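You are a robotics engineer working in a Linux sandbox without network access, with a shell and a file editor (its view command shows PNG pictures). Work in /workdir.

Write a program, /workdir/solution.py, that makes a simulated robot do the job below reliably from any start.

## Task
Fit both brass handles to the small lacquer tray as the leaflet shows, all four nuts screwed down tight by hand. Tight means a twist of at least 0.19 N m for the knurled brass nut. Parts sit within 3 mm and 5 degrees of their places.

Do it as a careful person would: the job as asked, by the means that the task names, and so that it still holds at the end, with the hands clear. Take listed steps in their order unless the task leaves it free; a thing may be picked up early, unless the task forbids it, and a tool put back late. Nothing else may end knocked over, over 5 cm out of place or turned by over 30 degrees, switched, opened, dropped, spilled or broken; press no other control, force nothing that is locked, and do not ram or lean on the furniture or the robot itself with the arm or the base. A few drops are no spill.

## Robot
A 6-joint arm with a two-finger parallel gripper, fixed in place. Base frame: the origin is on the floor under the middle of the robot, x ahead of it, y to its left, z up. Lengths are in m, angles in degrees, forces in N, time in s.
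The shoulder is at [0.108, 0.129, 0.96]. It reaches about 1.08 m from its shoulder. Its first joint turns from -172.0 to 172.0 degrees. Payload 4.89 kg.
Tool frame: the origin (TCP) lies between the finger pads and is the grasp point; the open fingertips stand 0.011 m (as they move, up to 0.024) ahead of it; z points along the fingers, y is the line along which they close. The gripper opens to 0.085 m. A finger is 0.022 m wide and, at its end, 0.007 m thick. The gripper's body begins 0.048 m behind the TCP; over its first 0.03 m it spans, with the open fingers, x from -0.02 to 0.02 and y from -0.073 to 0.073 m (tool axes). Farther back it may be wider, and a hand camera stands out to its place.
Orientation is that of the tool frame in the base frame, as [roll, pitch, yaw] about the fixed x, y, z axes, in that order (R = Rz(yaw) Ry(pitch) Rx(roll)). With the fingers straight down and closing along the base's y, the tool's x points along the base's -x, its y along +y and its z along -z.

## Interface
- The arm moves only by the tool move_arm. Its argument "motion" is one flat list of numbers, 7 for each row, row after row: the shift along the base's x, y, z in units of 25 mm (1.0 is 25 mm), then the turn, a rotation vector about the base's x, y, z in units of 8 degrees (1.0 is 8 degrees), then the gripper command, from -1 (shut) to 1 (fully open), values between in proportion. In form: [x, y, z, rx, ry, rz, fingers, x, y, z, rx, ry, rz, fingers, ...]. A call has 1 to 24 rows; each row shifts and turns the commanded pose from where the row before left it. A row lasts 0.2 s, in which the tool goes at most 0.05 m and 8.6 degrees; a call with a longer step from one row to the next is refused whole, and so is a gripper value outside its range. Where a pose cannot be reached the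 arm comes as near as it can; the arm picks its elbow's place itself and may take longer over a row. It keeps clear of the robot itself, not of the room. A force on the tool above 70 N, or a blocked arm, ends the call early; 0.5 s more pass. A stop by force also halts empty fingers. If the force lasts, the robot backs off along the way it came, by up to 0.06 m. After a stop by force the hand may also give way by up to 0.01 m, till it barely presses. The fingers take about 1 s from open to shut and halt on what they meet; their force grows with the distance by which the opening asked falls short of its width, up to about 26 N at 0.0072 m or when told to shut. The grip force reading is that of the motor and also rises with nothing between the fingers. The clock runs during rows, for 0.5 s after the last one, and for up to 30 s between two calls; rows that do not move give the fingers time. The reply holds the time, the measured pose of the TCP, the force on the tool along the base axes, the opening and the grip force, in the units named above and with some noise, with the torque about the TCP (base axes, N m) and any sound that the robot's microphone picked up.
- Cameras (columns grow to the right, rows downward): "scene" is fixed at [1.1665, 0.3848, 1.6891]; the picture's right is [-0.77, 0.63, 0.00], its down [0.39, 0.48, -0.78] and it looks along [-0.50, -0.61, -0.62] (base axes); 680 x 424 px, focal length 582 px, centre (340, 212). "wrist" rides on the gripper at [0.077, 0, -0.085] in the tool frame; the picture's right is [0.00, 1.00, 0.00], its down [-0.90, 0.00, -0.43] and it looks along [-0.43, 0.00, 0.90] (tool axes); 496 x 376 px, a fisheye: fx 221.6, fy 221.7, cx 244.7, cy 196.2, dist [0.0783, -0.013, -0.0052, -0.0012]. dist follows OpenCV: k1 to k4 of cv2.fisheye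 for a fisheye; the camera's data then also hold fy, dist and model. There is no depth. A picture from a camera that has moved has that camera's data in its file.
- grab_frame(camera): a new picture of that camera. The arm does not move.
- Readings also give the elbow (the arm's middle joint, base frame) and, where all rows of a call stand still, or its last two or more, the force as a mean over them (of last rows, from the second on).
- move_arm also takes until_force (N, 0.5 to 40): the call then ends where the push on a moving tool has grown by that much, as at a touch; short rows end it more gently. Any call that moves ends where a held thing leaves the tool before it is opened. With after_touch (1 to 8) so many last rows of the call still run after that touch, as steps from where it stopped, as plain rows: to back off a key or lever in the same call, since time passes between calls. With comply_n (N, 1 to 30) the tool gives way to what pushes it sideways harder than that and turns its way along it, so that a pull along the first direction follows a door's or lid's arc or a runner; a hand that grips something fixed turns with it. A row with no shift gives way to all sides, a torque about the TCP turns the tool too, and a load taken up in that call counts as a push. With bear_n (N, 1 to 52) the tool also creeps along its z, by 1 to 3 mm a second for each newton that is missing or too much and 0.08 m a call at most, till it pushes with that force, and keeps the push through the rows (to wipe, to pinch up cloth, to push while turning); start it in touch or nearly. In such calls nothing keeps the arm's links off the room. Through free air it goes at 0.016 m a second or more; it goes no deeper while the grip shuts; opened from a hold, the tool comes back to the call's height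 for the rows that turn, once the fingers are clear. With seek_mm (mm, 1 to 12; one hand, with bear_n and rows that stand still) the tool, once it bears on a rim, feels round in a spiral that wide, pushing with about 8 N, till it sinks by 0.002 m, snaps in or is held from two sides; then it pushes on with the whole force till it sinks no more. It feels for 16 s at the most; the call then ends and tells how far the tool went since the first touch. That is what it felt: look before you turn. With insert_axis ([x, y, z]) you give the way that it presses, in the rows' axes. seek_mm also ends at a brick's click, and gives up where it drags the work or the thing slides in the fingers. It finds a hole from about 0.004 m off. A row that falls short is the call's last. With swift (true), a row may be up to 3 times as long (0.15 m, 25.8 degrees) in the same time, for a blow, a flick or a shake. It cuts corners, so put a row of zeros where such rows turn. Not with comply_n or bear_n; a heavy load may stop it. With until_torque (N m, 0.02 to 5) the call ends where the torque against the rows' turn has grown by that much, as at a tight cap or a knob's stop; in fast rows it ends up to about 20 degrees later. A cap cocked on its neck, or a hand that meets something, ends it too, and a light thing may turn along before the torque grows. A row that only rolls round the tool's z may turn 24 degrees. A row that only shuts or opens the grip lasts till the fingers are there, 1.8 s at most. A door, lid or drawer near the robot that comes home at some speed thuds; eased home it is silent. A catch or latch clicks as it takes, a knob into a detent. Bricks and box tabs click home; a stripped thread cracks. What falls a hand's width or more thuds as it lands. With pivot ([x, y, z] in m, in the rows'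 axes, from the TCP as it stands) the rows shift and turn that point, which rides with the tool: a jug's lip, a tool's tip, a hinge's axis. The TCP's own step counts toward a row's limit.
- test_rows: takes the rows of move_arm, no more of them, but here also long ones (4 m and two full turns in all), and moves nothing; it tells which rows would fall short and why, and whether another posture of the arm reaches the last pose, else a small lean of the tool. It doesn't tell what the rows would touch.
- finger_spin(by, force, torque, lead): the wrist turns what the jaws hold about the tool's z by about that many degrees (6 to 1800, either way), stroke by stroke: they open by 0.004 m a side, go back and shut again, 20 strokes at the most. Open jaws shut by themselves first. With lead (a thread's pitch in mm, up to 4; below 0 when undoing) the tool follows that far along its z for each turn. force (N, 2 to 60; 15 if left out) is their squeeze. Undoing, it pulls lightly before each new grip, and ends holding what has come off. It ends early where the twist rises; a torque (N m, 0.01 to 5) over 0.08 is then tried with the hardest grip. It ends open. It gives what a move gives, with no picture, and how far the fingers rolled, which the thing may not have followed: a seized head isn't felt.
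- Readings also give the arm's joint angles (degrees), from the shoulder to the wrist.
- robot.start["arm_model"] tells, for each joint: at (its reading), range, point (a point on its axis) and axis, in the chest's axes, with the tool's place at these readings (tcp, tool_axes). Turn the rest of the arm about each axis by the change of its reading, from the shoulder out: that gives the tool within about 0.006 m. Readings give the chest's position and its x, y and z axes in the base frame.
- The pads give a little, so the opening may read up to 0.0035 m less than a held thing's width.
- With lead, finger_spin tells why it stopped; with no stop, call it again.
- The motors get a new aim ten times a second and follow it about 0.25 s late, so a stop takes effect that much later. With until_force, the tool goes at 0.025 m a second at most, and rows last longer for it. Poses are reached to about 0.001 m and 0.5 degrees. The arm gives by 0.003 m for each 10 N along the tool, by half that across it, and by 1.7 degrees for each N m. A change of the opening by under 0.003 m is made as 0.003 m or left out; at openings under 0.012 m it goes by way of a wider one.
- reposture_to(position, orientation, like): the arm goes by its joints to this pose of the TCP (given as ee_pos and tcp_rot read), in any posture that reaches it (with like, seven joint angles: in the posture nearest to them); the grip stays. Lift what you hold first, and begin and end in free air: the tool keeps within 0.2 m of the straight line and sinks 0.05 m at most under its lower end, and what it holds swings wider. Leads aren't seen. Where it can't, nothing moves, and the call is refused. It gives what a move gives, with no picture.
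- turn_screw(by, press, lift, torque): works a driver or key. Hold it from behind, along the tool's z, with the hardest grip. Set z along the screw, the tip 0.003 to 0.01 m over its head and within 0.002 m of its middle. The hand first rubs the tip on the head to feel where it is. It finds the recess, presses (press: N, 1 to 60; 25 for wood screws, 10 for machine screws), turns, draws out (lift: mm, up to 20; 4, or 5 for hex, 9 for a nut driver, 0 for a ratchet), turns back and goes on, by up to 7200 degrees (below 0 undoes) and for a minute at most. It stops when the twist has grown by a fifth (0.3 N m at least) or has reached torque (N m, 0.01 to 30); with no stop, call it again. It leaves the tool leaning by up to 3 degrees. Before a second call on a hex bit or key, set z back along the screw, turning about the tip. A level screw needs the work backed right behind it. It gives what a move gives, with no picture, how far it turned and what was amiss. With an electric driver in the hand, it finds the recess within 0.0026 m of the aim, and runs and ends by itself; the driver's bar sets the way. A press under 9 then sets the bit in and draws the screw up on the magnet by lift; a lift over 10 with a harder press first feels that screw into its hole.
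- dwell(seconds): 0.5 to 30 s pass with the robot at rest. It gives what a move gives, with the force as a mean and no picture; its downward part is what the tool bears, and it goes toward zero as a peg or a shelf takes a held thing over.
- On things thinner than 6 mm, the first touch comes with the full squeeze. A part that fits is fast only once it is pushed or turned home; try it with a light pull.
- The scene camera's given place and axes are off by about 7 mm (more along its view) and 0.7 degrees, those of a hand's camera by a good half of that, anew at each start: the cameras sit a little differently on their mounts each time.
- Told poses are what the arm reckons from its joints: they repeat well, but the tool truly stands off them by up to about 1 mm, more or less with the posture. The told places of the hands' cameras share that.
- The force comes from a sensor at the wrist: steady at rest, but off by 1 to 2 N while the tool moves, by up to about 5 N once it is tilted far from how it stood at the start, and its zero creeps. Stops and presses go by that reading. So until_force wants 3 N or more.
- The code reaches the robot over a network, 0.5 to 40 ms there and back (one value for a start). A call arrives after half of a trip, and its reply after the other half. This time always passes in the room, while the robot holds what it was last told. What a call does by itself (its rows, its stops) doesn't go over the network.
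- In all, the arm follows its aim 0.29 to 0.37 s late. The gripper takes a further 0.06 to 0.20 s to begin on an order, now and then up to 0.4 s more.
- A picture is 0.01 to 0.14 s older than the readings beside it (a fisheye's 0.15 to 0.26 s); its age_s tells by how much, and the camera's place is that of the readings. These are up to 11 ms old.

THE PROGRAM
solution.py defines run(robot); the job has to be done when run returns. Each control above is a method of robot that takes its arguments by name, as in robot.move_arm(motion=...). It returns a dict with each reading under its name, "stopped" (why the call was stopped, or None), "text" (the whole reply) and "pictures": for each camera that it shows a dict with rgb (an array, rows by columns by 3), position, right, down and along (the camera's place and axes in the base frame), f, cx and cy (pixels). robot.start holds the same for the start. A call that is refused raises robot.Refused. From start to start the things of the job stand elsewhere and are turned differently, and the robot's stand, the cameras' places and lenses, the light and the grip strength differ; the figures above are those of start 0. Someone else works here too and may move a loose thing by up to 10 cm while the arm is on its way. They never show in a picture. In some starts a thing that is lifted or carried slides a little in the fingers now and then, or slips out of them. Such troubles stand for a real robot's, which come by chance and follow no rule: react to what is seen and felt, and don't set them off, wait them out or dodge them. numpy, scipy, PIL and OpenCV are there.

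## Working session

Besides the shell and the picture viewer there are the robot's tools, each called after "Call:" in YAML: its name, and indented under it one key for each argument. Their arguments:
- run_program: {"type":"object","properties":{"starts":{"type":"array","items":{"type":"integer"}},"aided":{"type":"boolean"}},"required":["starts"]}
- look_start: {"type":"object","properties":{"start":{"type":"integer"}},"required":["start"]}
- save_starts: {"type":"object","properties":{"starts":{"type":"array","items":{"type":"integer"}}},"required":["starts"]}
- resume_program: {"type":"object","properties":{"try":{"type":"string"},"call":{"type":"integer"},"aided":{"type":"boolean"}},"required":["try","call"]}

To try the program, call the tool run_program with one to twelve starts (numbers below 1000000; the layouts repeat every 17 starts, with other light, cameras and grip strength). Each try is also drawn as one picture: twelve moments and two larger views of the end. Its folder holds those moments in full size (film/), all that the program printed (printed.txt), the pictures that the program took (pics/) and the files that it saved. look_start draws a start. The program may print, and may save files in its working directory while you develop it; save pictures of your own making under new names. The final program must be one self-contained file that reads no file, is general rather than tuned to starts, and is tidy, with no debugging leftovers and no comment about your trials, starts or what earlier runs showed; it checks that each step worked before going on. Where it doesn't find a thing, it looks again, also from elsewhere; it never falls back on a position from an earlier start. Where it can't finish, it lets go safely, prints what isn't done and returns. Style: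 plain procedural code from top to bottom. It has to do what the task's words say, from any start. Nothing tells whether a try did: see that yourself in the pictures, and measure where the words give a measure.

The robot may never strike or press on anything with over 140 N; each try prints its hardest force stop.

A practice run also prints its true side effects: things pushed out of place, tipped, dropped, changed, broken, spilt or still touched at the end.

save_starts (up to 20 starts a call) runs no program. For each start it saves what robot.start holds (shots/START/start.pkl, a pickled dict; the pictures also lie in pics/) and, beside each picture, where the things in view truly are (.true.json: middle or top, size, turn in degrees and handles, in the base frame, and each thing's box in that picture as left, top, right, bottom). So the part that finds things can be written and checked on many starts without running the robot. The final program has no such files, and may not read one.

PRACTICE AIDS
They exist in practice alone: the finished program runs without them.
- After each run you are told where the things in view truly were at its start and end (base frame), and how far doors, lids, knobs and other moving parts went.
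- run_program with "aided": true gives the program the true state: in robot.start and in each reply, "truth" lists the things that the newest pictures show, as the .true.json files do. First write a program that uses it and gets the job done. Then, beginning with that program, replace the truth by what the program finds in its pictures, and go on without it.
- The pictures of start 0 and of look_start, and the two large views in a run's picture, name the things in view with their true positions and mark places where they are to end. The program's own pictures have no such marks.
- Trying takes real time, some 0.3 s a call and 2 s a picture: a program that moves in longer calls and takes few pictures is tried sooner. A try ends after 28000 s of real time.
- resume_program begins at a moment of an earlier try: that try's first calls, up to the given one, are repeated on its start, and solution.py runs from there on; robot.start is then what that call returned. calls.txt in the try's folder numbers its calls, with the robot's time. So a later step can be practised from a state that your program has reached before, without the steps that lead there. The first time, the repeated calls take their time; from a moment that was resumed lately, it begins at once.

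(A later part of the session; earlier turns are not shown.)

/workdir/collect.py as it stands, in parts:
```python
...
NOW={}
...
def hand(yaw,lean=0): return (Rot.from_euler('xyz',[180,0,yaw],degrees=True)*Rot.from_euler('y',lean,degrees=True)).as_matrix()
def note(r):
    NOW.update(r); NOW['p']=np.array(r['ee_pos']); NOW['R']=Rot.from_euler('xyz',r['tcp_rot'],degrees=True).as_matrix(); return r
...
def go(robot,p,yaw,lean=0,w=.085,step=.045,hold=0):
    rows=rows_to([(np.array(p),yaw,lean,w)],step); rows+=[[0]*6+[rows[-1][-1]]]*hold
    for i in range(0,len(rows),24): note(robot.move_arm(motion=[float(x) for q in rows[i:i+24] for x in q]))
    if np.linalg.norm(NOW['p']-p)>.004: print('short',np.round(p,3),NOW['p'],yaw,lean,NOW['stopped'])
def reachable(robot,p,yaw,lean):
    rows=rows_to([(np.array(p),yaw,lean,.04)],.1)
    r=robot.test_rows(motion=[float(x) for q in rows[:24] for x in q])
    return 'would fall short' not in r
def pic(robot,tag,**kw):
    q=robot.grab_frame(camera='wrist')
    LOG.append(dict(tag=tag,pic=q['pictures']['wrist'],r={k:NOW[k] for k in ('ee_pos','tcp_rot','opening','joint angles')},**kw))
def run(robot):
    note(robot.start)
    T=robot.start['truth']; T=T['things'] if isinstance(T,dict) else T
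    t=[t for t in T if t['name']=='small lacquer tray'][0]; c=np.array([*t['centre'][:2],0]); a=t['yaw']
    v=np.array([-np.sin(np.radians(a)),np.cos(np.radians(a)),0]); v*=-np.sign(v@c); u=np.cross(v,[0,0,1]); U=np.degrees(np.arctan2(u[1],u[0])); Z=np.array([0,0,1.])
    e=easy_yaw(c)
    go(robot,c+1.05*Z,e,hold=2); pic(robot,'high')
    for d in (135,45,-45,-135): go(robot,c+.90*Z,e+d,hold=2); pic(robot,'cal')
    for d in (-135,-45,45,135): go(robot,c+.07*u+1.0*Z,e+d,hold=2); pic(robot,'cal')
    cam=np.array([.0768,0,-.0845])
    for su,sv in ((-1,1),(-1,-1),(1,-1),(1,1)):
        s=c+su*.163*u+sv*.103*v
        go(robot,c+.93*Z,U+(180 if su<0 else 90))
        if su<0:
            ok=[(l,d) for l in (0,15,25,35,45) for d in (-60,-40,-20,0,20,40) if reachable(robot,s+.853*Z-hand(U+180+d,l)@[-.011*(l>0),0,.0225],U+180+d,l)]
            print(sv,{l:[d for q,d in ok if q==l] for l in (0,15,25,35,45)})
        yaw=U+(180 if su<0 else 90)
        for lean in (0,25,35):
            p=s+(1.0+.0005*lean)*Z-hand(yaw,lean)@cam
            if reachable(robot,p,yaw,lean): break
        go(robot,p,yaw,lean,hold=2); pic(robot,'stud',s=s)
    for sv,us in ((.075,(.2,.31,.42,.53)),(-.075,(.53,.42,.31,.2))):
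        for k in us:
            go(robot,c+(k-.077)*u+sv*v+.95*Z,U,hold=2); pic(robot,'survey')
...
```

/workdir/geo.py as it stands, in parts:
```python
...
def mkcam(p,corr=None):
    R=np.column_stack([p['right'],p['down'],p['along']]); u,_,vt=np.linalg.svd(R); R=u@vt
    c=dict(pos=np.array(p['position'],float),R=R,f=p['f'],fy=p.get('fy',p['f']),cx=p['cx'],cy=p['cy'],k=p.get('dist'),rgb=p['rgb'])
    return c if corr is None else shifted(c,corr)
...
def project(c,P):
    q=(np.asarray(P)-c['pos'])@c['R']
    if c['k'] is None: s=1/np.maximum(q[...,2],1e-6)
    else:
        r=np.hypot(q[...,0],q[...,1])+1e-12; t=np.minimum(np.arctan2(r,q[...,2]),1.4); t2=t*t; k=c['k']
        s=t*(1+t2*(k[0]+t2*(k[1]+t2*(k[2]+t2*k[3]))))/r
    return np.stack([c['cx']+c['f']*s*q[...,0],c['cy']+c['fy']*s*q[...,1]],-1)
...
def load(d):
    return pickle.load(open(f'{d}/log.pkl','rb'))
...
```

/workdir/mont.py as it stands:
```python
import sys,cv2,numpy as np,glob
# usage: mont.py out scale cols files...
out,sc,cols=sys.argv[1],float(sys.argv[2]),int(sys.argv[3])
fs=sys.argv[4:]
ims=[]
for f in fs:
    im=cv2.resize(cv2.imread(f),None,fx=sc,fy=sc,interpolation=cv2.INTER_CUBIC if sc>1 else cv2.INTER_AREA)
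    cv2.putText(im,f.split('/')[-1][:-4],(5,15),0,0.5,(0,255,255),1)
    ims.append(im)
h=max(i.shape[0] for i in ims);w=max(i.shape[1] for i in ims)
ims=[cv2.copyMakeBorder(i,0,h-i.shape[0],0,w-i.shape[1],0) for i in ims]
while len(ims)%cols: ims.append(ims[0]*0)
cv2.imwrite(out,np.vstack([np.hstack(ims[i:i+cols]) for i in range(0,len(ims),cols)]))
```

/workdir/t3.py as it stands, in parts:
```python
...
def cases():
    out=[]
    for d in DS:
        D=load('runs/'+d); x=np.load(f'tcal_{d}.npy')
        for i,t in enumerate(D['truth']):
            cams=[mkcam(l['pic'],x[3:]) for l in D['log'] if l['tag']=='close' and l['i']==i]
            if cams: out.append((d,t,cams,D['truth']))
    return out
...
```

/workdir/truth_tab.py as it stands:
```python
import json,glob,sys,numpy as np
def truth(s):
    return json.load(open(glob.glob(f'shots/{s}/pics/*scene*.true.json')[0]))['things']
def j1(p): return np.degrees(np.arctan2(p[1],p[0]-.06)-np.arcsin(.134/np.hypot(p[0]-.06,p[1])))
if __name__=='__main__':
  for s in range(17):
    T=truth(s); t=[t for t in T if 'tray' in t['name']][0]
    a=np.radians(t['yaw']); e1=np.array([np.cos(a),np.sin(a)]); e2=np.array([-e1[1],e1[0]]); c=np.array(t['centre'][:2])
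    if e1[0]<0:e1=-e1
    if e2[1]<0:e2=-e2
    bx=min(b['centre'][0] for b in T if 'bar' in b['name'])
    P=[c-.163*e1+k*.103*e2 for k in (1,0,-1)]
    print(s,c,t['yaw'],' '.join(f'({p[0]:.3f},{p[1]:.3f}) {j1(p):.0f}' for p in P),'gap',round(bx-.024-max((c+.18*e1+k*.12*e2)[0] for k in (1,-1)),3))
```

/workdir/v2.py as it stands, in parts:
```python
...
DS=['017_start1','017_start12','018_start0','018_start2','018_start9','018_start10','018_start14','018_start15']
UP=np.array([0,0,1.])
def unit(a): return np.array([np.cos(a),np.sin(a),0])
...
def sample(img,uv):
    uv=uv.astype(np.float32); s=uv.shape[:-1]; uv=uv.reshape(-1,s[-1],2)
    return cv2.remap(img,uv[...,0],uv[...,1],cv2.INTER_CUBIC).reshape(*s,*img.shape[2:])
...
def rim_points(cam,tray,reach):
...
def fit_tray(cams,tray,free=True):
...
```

View /workdir/start0/pics/000_scene.png

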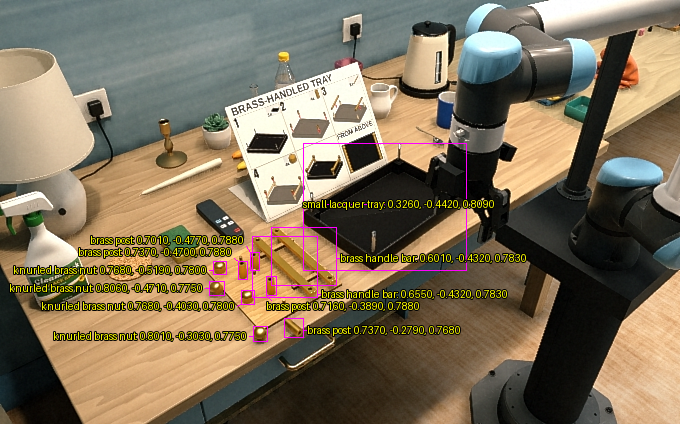

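```bash
cd /workdir && python truth_tab.py; python - <<'E'
from truth_tab import *
for t in truth(0): print(t)
E
ls runs/010_start0/pics runs/011_start0/pics runs/016_start4/pics; cat runs/016_start4/printed.txt | tail -40
```

```text
0 [ 0.326 -0.442] -175.0 (0.155,-0.354) -96 (0.164,-0.456) -94 (0.173,-0.559) -92 gap 0.061
1 [0.37  0.224] -92.0 (0.261,0.065) -22 (0.364,0.061) -14 (0.467,0.058) -11 gap -0.138
2 [ 0.195 -0.495] 8.0 (0.019,-0.416) -114 (0.034,-0.518) -108 (0.048,-0.620) -104 gap 0.037
3 [ 0.215 -0.536] 179.0 (0.054,-0.430) -109 (0.052,-0.533) -105 (0.050,-0.636) -103 gap 0.08
4 [ 0.256 -0.456] 178.0 (0.097,-0.347) -107 (0.093,-0.450) -103 (0.090,-0.553) -101 gap 0.049
5 [ 0.162 -0.604] -177.0 (-0.006,-0.510) -113 (-0.001,-0.613) -108 (0.005,-0.715) -105 gap 0.063
6 [ 0.189 -0.598] -1.0 (0.028,-0.492) -110 (0.026,-0.595) -106 (0.024,-0.698) -104 gap 0.063
7 [ 0.196 -0.485] 178.0 (0.037,-0.376) -114 (0.033,-0.479) -109 (0.030,-0.582) -106 gap 0.047
8 [ 0.256 -0.508] -179.0 (0.091,-0.408) -105 (0.093,-0.511) -101 (0.095,-0.614) -99 gap 0.089
9 [ 0.35  -0.467] -178.0 (0.184,-0.370) -92 (0.187,-0.473) -91 (0.191,-0.576) -90 gap 0.043
10 [ 0.261 -0.445] -172.0 (0.085,-0.366) -107 (0.100,-0.468) -102 (0.114,-0.570) -98 gap 0.021
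11 [ 0.278 -0.489] 179.0 (0.117,-0.383) -102 (0.115,-0.486) -99 (0.113,-0.589) -98 gap 0.087
12 [ 0.109 -0.513] -178.0 (-0.057,-0.416) -124 (-0.054,-0.519) -117 (-0.050,-0.622) -112 gap 0.084
13 [ 0.161 -0.477] -176.0 (-0.009,-0.386) -120 (-0.002,-0.488) -113 (0.006,-0.591) -108 gap 0.063
14 [ 0.167 -0.436] -175.0 (-0.004,-0.348) -123 (0.005,-0.450) -114 (0.014,-0.553) -109 gap 0.07
15 [ 0.373 -0.48 ] 178.0 (0.214,-0.371) -87 (0.210,-0.474) -88 (0.207,-0.577) -89 gap 0.02
16 [ 0.298 -0.536] -172.0 (0.122,-0.457) -99 (0.137,-0.559) -96 (0.151,-0.661) -94 gap 0.084
{'name': 'small lacquer tray', 'centre': [0.326, -0.442, 0.809], 'size': [0.36, 0.24, 0.098], 'yaw': -175.0, 'tilt': 0, 'foot_top_z': [0.76, 0.858], 'box': [303, 143, 466, 270]}
{'name': 'brass post', 'centre': [0.737, -0.47, 0.788], 'size': [0.018, 0.018, 0.04], 'yaw': 90.0, 'tilt': 0, 'foot_top_z': [0.768, 0.808], 'box': [238, 261, 247, 279]}
{'name': 'brass post', 'centre': [0.737, -0.279, 0.768], 'size': [0.018, 0.018, 0.04], 'yaw': 5.0, 'tilt': 90, 'foot_top_z': [0.757, 0.78], 'box': [284, 318, 303, 337]}
{'name': 'brass post', 'centre': [0.716, -0.389, 0.788], 'size': [0.018, 0.018, 0.04], 'yaw': 35.0, 'tilt': 0, 'foot_top_z': [0.768, 0.808], 'box': [266, 276, 276, 295]}
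{'name': 'brass post', 'centre': [0.701, -0.477, 0.788], 'size': [0.018, 0.018, 0.04], 'yaw': 56.0, 'tilt': 0, 'foot_top_z': [0.768, 0.808], 'box': [250, 252, 259, 270]}
{'name': 'brass handle bar', 'centre': [0.655, -0.432, 0.783], 'size': [0.018, 0.23, 0.01], 'yaw': 180.0, 'tilt': 0, 'foot_top_z': [0.778, 0.788], 'box': [252, 236, 317, 297]}
{'name': 'brass handle bar', 'centre': [0.601, -0.432, 0.783], 'size': [0.018, 0.23, 0.01], 'yaw': 180.0, 'tilt': 0, 'foot_top_z': [0.778, 0.788], 'box': [271, 227, 336, 285]}
{'name': 'knurled brass nut', 'centre': [0.801, -0.303, 0.775], 'size': [0.026, 0.026, 0.024], 'yaw': 25.0, 'tilt': 23, 'foot_top_z': [0.758, 0.792], 'box': [253, 326, 267, 341]}
{'name': 'knurled brass nut', 'centre': [0.768, -0.403, 0.78], 'size': [0.026, 0.026, 0.024], 'yaw': 0.0, 'tilt': 0, 'foot_top_z': [0.768, 0.791], 'box': [241, 290, 254, 304]}
{'name': 'knurled brass nut', 'centre': [0.806, -0.471, 0.775], 'size': [0.026, 0.026, 0.024], 'yaw': -157.0, 'tilt': 24, 'foot_top_z': [0.758, 0.793], 'box': [209, 281, 224, 295]}
{'name': 'knurled brass nut', 'centre': [0.768, -0.519, 0.78], 'size': [0.026, 0.026, 0.024], 'yaw': 0.0, 'tilt': 0, 'foot_top_z': [0.768, 0.791], 'box': [213, 261, 226, 274]}
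runs/010_start0/pics:
000_scene.json
000_scene.png
000_wrist.json
000_wrist.png
045_wrist.json
045_wrist.png
049_wrist.json
049_wrist.png
061_wrist.json
061_wrist.png
075_wrist.json
075_wrist.png
080_wrist.json
080_wrist.png

runs/011_start0/pics:
081_wrist.json
081_wrist.png
089_wrist.json
089_wrist.png
105_wrist.json
105_wrist.png
113_wrist.json
113_wrist.png
118_wrist.json
118_wrist.png
122_wrist.json
122_wrist.png
126_wrist.json
126_wrist.png
130_wrist.json
130_wrist.png
134_wrist.json
134_wrist.png
138_wrist.json
138_wrist.png
142_wrist.json
142_wrist.png
146_wrist.json
146_wrist.png
150_wrist.json
150_wrist.png
154_wrist.json
154_wrist.png
158_wrist.json
158_wrist.png
162_wrist.json
162_wrist.png
166_wrist.json
166_wrist.png

runs/016_start4/pics:
000_scene.json
000_scene.png
000_wrist.json
000_wrist.png
028_wrist.json
028_wrist.png
037_wrist.json
037_wrist.png
045_wrist.json
045_wrist.png
050_wrist.json
050_wrist.png
063_wrist.json
063_wrist.png
072_wrist.json
072_wrist.png
079_wrist.json
079_wrist.png
084_wrist.json
084_wrist.png
floor 7.8 [0.2563, -0.4562, 0.79] [179.6, 0.1, 90.3] [0.1, 0.0, 1.2] [-0.02, -0.03, -0.04] 0.0 34.6 stopped in row 13: the force on the tool changed by as much as was asked; the commanded pose now lies on the row's line, as far along as the tool got
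held 26.6 [0.7428, -0.3341, 0.9308] [-179.9, -0.1, 90.2] [-0.3, 0.1, -0.5] [-0.01, -0.04, -0.01] 0.0255 44.1 
set 33.9 [0.2561, -0.456, 0.7923] [180.0, 0.0, 90.2] [0.2, 0.3, 0.7] [-0.05, 0.01, -0.01] 0.0255 43.6 stopped in row 11: the force on the tool changed by as much as was asked; the commanded pose now lies on the row's line, as far along as the tool got
set [([0.256, -0.456, 0.778], 117.0, 180, [0.766, 0.789])]
down 43.5 [0.2629, -0.4565, 0.7901] [-180.0, 40.4, -0.2] [-1.8, -0.6, 14.6] [0.36, 0.07, -0.39] 0.0423 1.3 
grip 45.0 [0.2644, -0.4569, 0.7915] [-180.0, 40.0, 0.0] [2.3, -2.5, 18.0] [0.44, -0.01, -0.41] 0.0255 43.3 mean force: [1.26, -1.78, 17.35]
held [([0.257, -0.455, 0.865], -158.0, 140, [0.844, 0.885])]
set 57.5 [0.2643, -0.4563, 0.7899] [179.9, -50.2, 180.0] [0.3, -4.3, 1.6] [0.33, -0.17, -0.56] 0.0255 43.2 stopped in row 8: the force on the tool changed by as much as was asked; the commanded pose now lies on the row's line, as far along as the tool got
let go [([0.25, -0.454, 0.778], -93.0, 83, [0.76, 0.797])]
after [([0.25, -0.454, 0.778], -93.0, 83, [0.76, 0.797])]
grip 73.1 [0.25, -0.4541, 0.792] [179.8, 0.0, 179.7] [-0.2, -0.1, 0.6] [-0.02, -0.02, 0.0] 0.0255 43.8 mean force: [-0.12, -0.27, 0.49]
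set 82.2 [0.2558, -0.4561, 0.792] [-179.7, -0.2, 0.2] [0.1, 0.0, 0.4] [0.04, 0.0, -0.03] 0.0255 44.0 stopped in row 11: the force on the tool changed by as much as was asked; the commanded pose now lies on the row's line, as far along as the tool got
turned [([0.256, -0.455, 0.778], 87.0, 83, [0.76, 0.797])]
down 90.2 [0.2632, -0.4543, 0.79] [180.0, 40.3, 0.0] [-1.1, -2.4, 14.3] [0.33, -0.02, -0.29] 0.042 0.9 
grip 91.9 [0.265, -0.4538, 0.7917] [180.0, 40.2, 0.1] [2.3, 2.9, 18.8] [0.3, -0.04, -0.48] 0.0255 43.6 mean force: [1.62, -0.8, 16.59]
held [([0.257, -0.455, 0.865], 162.0, 44, [0.844, 0.886])]
set 104.3 [0.2641, -0.4561, 0.7899] [179.9, -50.3, -180.0] [0.5, -4.0, 2.0] [0.29, -0.19, -0.56] 0.0255 44.0 stopped in row 8: the force on the tool changed by as much as was asked; the commanded pose now lies on the row's line, as far along as the tool got
let go [([0.25, -0.455, 0.778], -119.0, 0, [0.766, 0.789])]
after [([0.25, -0.455, 0.778], -119.0, 0, [0.766, 0.789])]
```

```bash
cd /workdir && python mont.py m0.png 1 3 runs/010_start0/pics/0{45,49,61,75,80}_wrist.png runs/011_start0/pics/089_wrist.png runs/016_start4/pics/0{28,50,84}_wrist.png
```

```text
(no output)
```

View /workdir/m0.png

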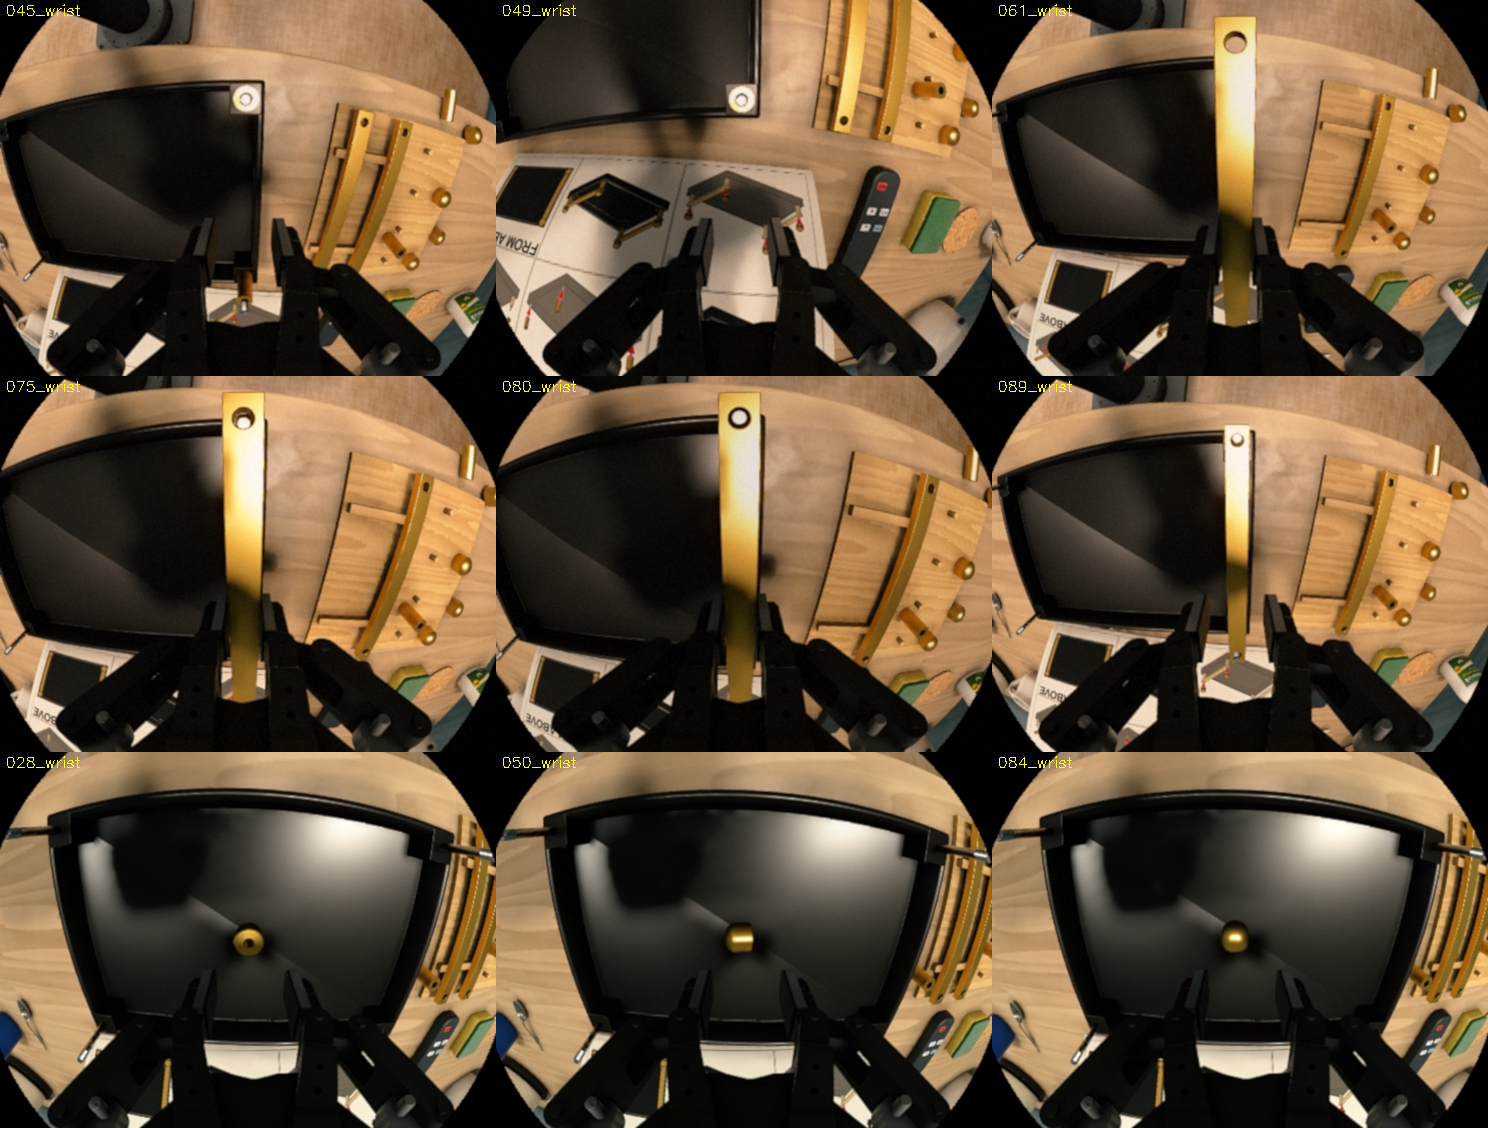

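```bash
cd /workdir
cat > t5.py <<'E'
from v3 import *
rows=[]
for d in DS:
    D=load('runs/'+d); x=np.load(f'tcal_{d}.npy'); row=[]
    for l in D['log']:
        if l['tag']!='stud': continue
        cam=mkcam(l['pic'],x[3:]); t,e=fit_tray([cam],x[:3],False)
        u=unit(t[2]); v=np.cross(UP,u); su,sv=np.sign((l['s']-D['c'])@D['u']),np.sign((l['s']-D['c'])@D['v'])
        s=np.array([*t[:2],.858])+su*.163*u+sv*.103*v
        s0=np.array([*x[:2],.858])+su*.163*unit(x[2])+sv*.103*np.cross(UP,unit(x[2]))
        g=np.arange(-75,76)*.0002; X,Y=np.meshgrid(g,g); P=s+X[...,None]*u+Y[...,None]*v
        im=sample(cam['rgb'],project(cam,P)); im=np.ascontiguousarray(im[::-1]); cv2.circle(im,(75,75),15,(255,0,0),1)
        cv2.putText(im,f"{l['r']['tcp_rot'][1]:.0f} {len(e)} {((s-s0)@u*1e3):.1f} {((s-s0)@v*1e3):.1f}",(2,12),0,.4,(0,255,255),1)
        row.append(im)
    rows.append(np.hstack(row))
im=np.hstack([np.vstack(rows[:4]),np.vstack(rows[4:])])
cv2.imwrite('m0.png',im[...,::-1])
D=load('runs/018_start0'); cv2.imwrite('m1.png',np.vstack([np.hstack([D['log'][i]['pic']['rgb'] for i in r]) for r in ((0,5,6),(7,8,11))])[...,::-1])
E
python t5.py
```

```text
(no output)
```

View /workdir/m0.png

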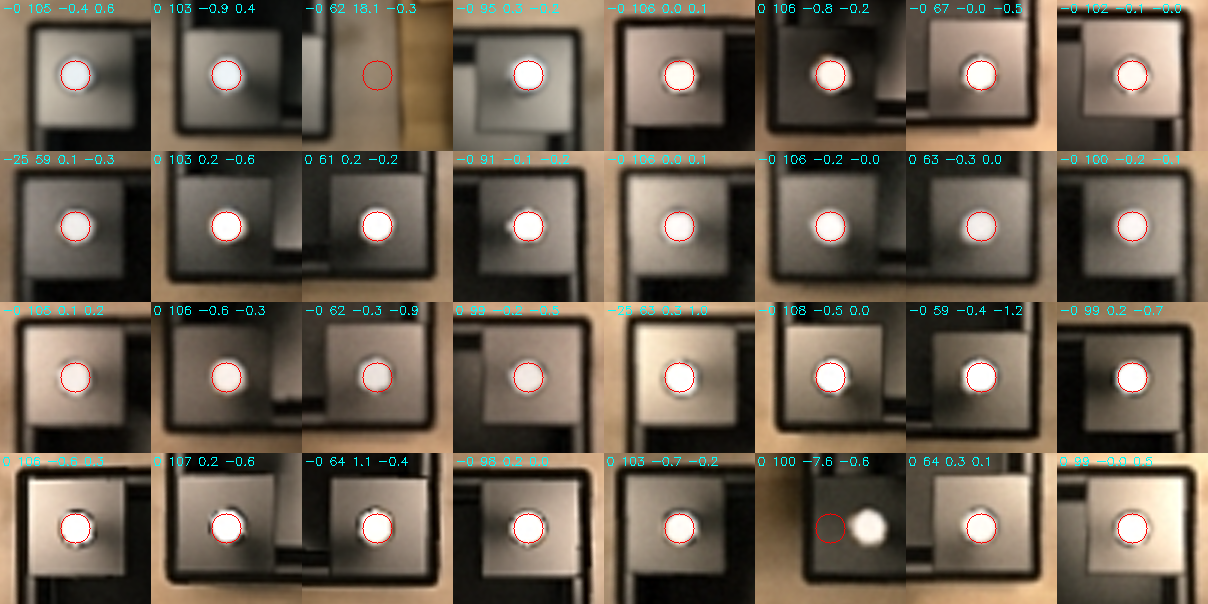

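View /workdir/m1.png

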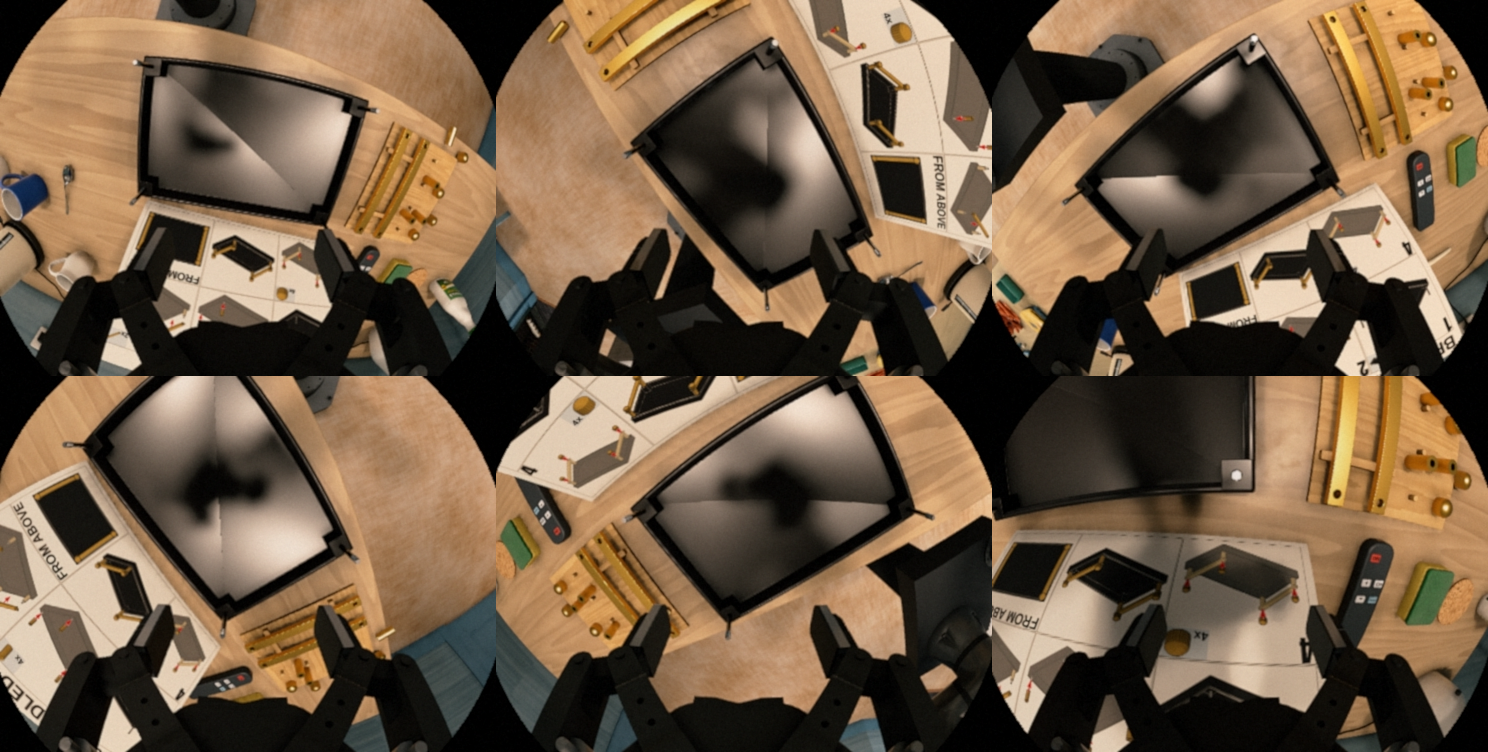

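```bash
cd /workdir && cat > v4.py <<'E'
from v3 import *
def find_circle(cam,guess,radius,reach,sign=1):
    """Middle of the level circle near guess, and how much of its edge shows."""
    grey=np.log(cv2.GaussianBlur(cam['rgb'][...,1].astype(np.float32),(0,0),.6)+25)
    t=np.arange(36)*np.pi/18; ring=np.stack([np.cos(t),np.sin(t),0*t],-1)
    mid=np.array(guess,float)
    for half in (reach,.0006):
        g=np.linspace(-half,half,25); mids=mid+np.array([[a,b,0] for a in g for b in g])
        inner,outer=(sample(grey,project(cam,mids[:,None]+r*ring)) for r in (radius-.0006,radius+.0006))
        score=np.tanh(sign*(inner-outer)/.3).mean(1)
        w=np.exp((score-score.max())/.01); mid=w@mids/w.sum() if half<reach else mids[score.argmax()]
    return mid,score.max()
def local_tray(cam,tray):
    x=np.array(tray)
    def miss(x):
        p=hit(cam,e[:,:2],.7975); a=x[2]+e[:,2]*np.pi/2
        d=(p[:,0]-x[0])*np.cos(a)+(p[:,1]-x[1])*np.sin(a)-np.where(e[:,2]%2,.1196,.1796)
        return d*cam['f']/np.linalg.norm(p-cam['pos'],axis=1)**2*(cam['pos'][2]-.7975)
    for reach,sc in ((.005,1),(.004,.3)):
        e=rim_points(cam,x,reach); r=least_squares(miss,x,loss='cauchy',f_scale=sc,x_scale=[.001,.001,.005]); x=r.x
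    return x,[int(((abs(r.fun)<.7)&(e[:,2]%2==k)).sum()) for k in (0,1)]
if __name__=='__main__':
  out=[]
  for d in DS:
    D=load('runs/'+d); x=np.load(f'tcal_{d}.npy'); row=''
    for l in D['log']:
        if l['tag']!='stud': continue
        cam=mkcam(l['pic'],x[3:]); t,n=local_tray(cam,x[:3])
        u=unit(t[2]); v=np.cross(UP,u); su,sv=np.sign((l['s']-D['c'])@D['u']),np.sign((l['s']-D['c'])@D['v'])
        s=np.array([*t[:2],.858])+su*.163*u+sv*.103*v
        c,q=find_circle(cam,s,.0032,.004); e=np.array([(c-s)@u*su,(c-s)@v*sv])*1e3; out.append(e)
        row+=f' | {n} {e.round(1)} {q:.2f} {np.degrees(t[2]-x[2]):.2f}'
    print(row)
  print(np.mean(out,0),np.std(out,0))
E
python v4.py
cat > solution.py <<'E'
import numpy as np
from scipy.spatial.transform import Rotation as Rot
E
sed -n '3,32p' collect.py >> solution.py; python - <<'E'
s=open('/workdir/solution.py').read()
s=s[:s.index('def pic(')] if 'def pic(' in s else s
s+='''
def run(robot):
    note(robot.start)
    T=robot.start['truth']; T=T['things'] if isinstance(T,dict) else T
    t=[t for t in T if t['name']=='small lacquer tray'][0]; c=np.array([*t['centre'][:2],0]); a=t['yaw']
    v=np.array([-np.sin(np.radians(a)),np.cos(np.radians(a)),0]); v*=-np.sign(v@c); u=np.cross(v,[0,0,1]); U=np.degrees(np.arctan2(u[1],u[0])); Z=np.array([0,0,1.])
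    go(robot,c+.93*Z,U+90)
    out={}
    for lean in (-30,0,15,30,40):
        for k in np.arange(0,.1,.005):
            s=c+(k-.163)*u
            if all(reachable(robot,s+z*Z-hand(U+90,lean)@[-.006*np.clip(lean/30,-1,1),0,.02],U+90,lean) for z in (.84,.90)): break
        out[lean]=round(float(k),3)
    print(out)
    print(robot.test_rows(motion=[float(x) for x in [*((c-.3*u+.9*Z-NOW['p'])/.025),0,0,0,1]]))
'''
open('/workdir/solution.py','w').write(s)
E
tail -25 solution.py | head -12
```

```text
 | [36, 68] [-0.3  0.1] 0.80 -0.01 | [35, 68] [-0.2 -0.1] 0.88 -0.01 | [14, 46] [-0.4 -0.2] 0.86 -0.02 | [39, 56] [-0.   0.3] 0.85 -0.00
 | [36, 23] [-0.3 -0.1] 0.92 -0.01 | [36, 66] [-0.2 -0.1] 0.97 -0.02 | [15, 45] [-0.1 -0.2] 0.97 0.04 | [39, 42] [-0.2  0.1] 0.93 -0.03
 | [36, 64] [-0.1 -0.2] 0.77 -0.07 | [34, 69] [-0.2 -0.2] 0.95 0.01 | [16, 46] [-0.6 -0.4] 0.91 -0.07 | [42, 57] [-0.3  0. ] 0.87 -0.00
 | [36, 66] [-0.5 -0.1] 0.90 -0.00 | [36, 69] [-0.3 -0.4] 0.97 0.01 | [16, 48] [-0.4 -0.3] 0.96 0.24 | [44, 54] [-0.2  0.1] 0.94 -0.01
 | [36, 69] [-0.2 -0.3] 0.93 -0.02 | [36, 66] [-0.4 -0.1] 0.97 -0.14 | [17, 50] [-0.4 -0.2] 0.92 -0.06 | [44, 46] [-0.3 -0.1] 0.82 0.01
 | [35, 68] [ 0.  -0.3] 0.81 -0.12 | [36, 64] [0.1 0.1] 0.90 -0.01 | [15, 47] [-0.4  0.2] 0.87 0.15 | [41, 56] [-0.1  0.1] 0.84 -0.01
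 | [36, 21] [-0.6 -0.3] 0.77 0.01 | [36, 72] [-0.4 -0.2] 0.95 -0.02 | [15, 44] [-0.4 -0.2] 0.97 0.18 | [43, 55] [-0.2 -0.1] 0.97 0.02
 | [36, 59] [-0.4  0. ] 0.94 0.01 | [36, 67] [-0.3 -0.1] 0.97 -0.05 | [16, 48] [-0.4 -0.3] 0.88 -0.02 | [43, 55] [-0.1 -0.1] 0.75 0.05
[-0.27123585 -0.1108434 ] [0.1591591  0.15689058]
        p0=p
    return rows
def go(robot,p,yaw,lean=0,w=.085,step=.045,hold=0):
    rows=rows_to([(np.array(p),yaw,lean,w)],step); rows+=[[0]*6+[rows[-1][-1]]]*hold
    for i in range(0,len(rows),24): note(robot.move_arm(motion=[float(x) for q in rows[i:i+24] for x in q]))
    if np.linalg.norm(NOW['p']-p)>.004: print('short',np.round(p,3),NOW['p'],yaw,lean,NOW['stopped'])
def reachable(robot,p,yaw,lean):
    rows=rows_to([(np.array(p),yaw,lean,.04)],.1)
    r=robot.test_rows(motion=[float(x) for q in rows[:24] for x in q])
    return 'would fall short' not in r

def run(robot):
```

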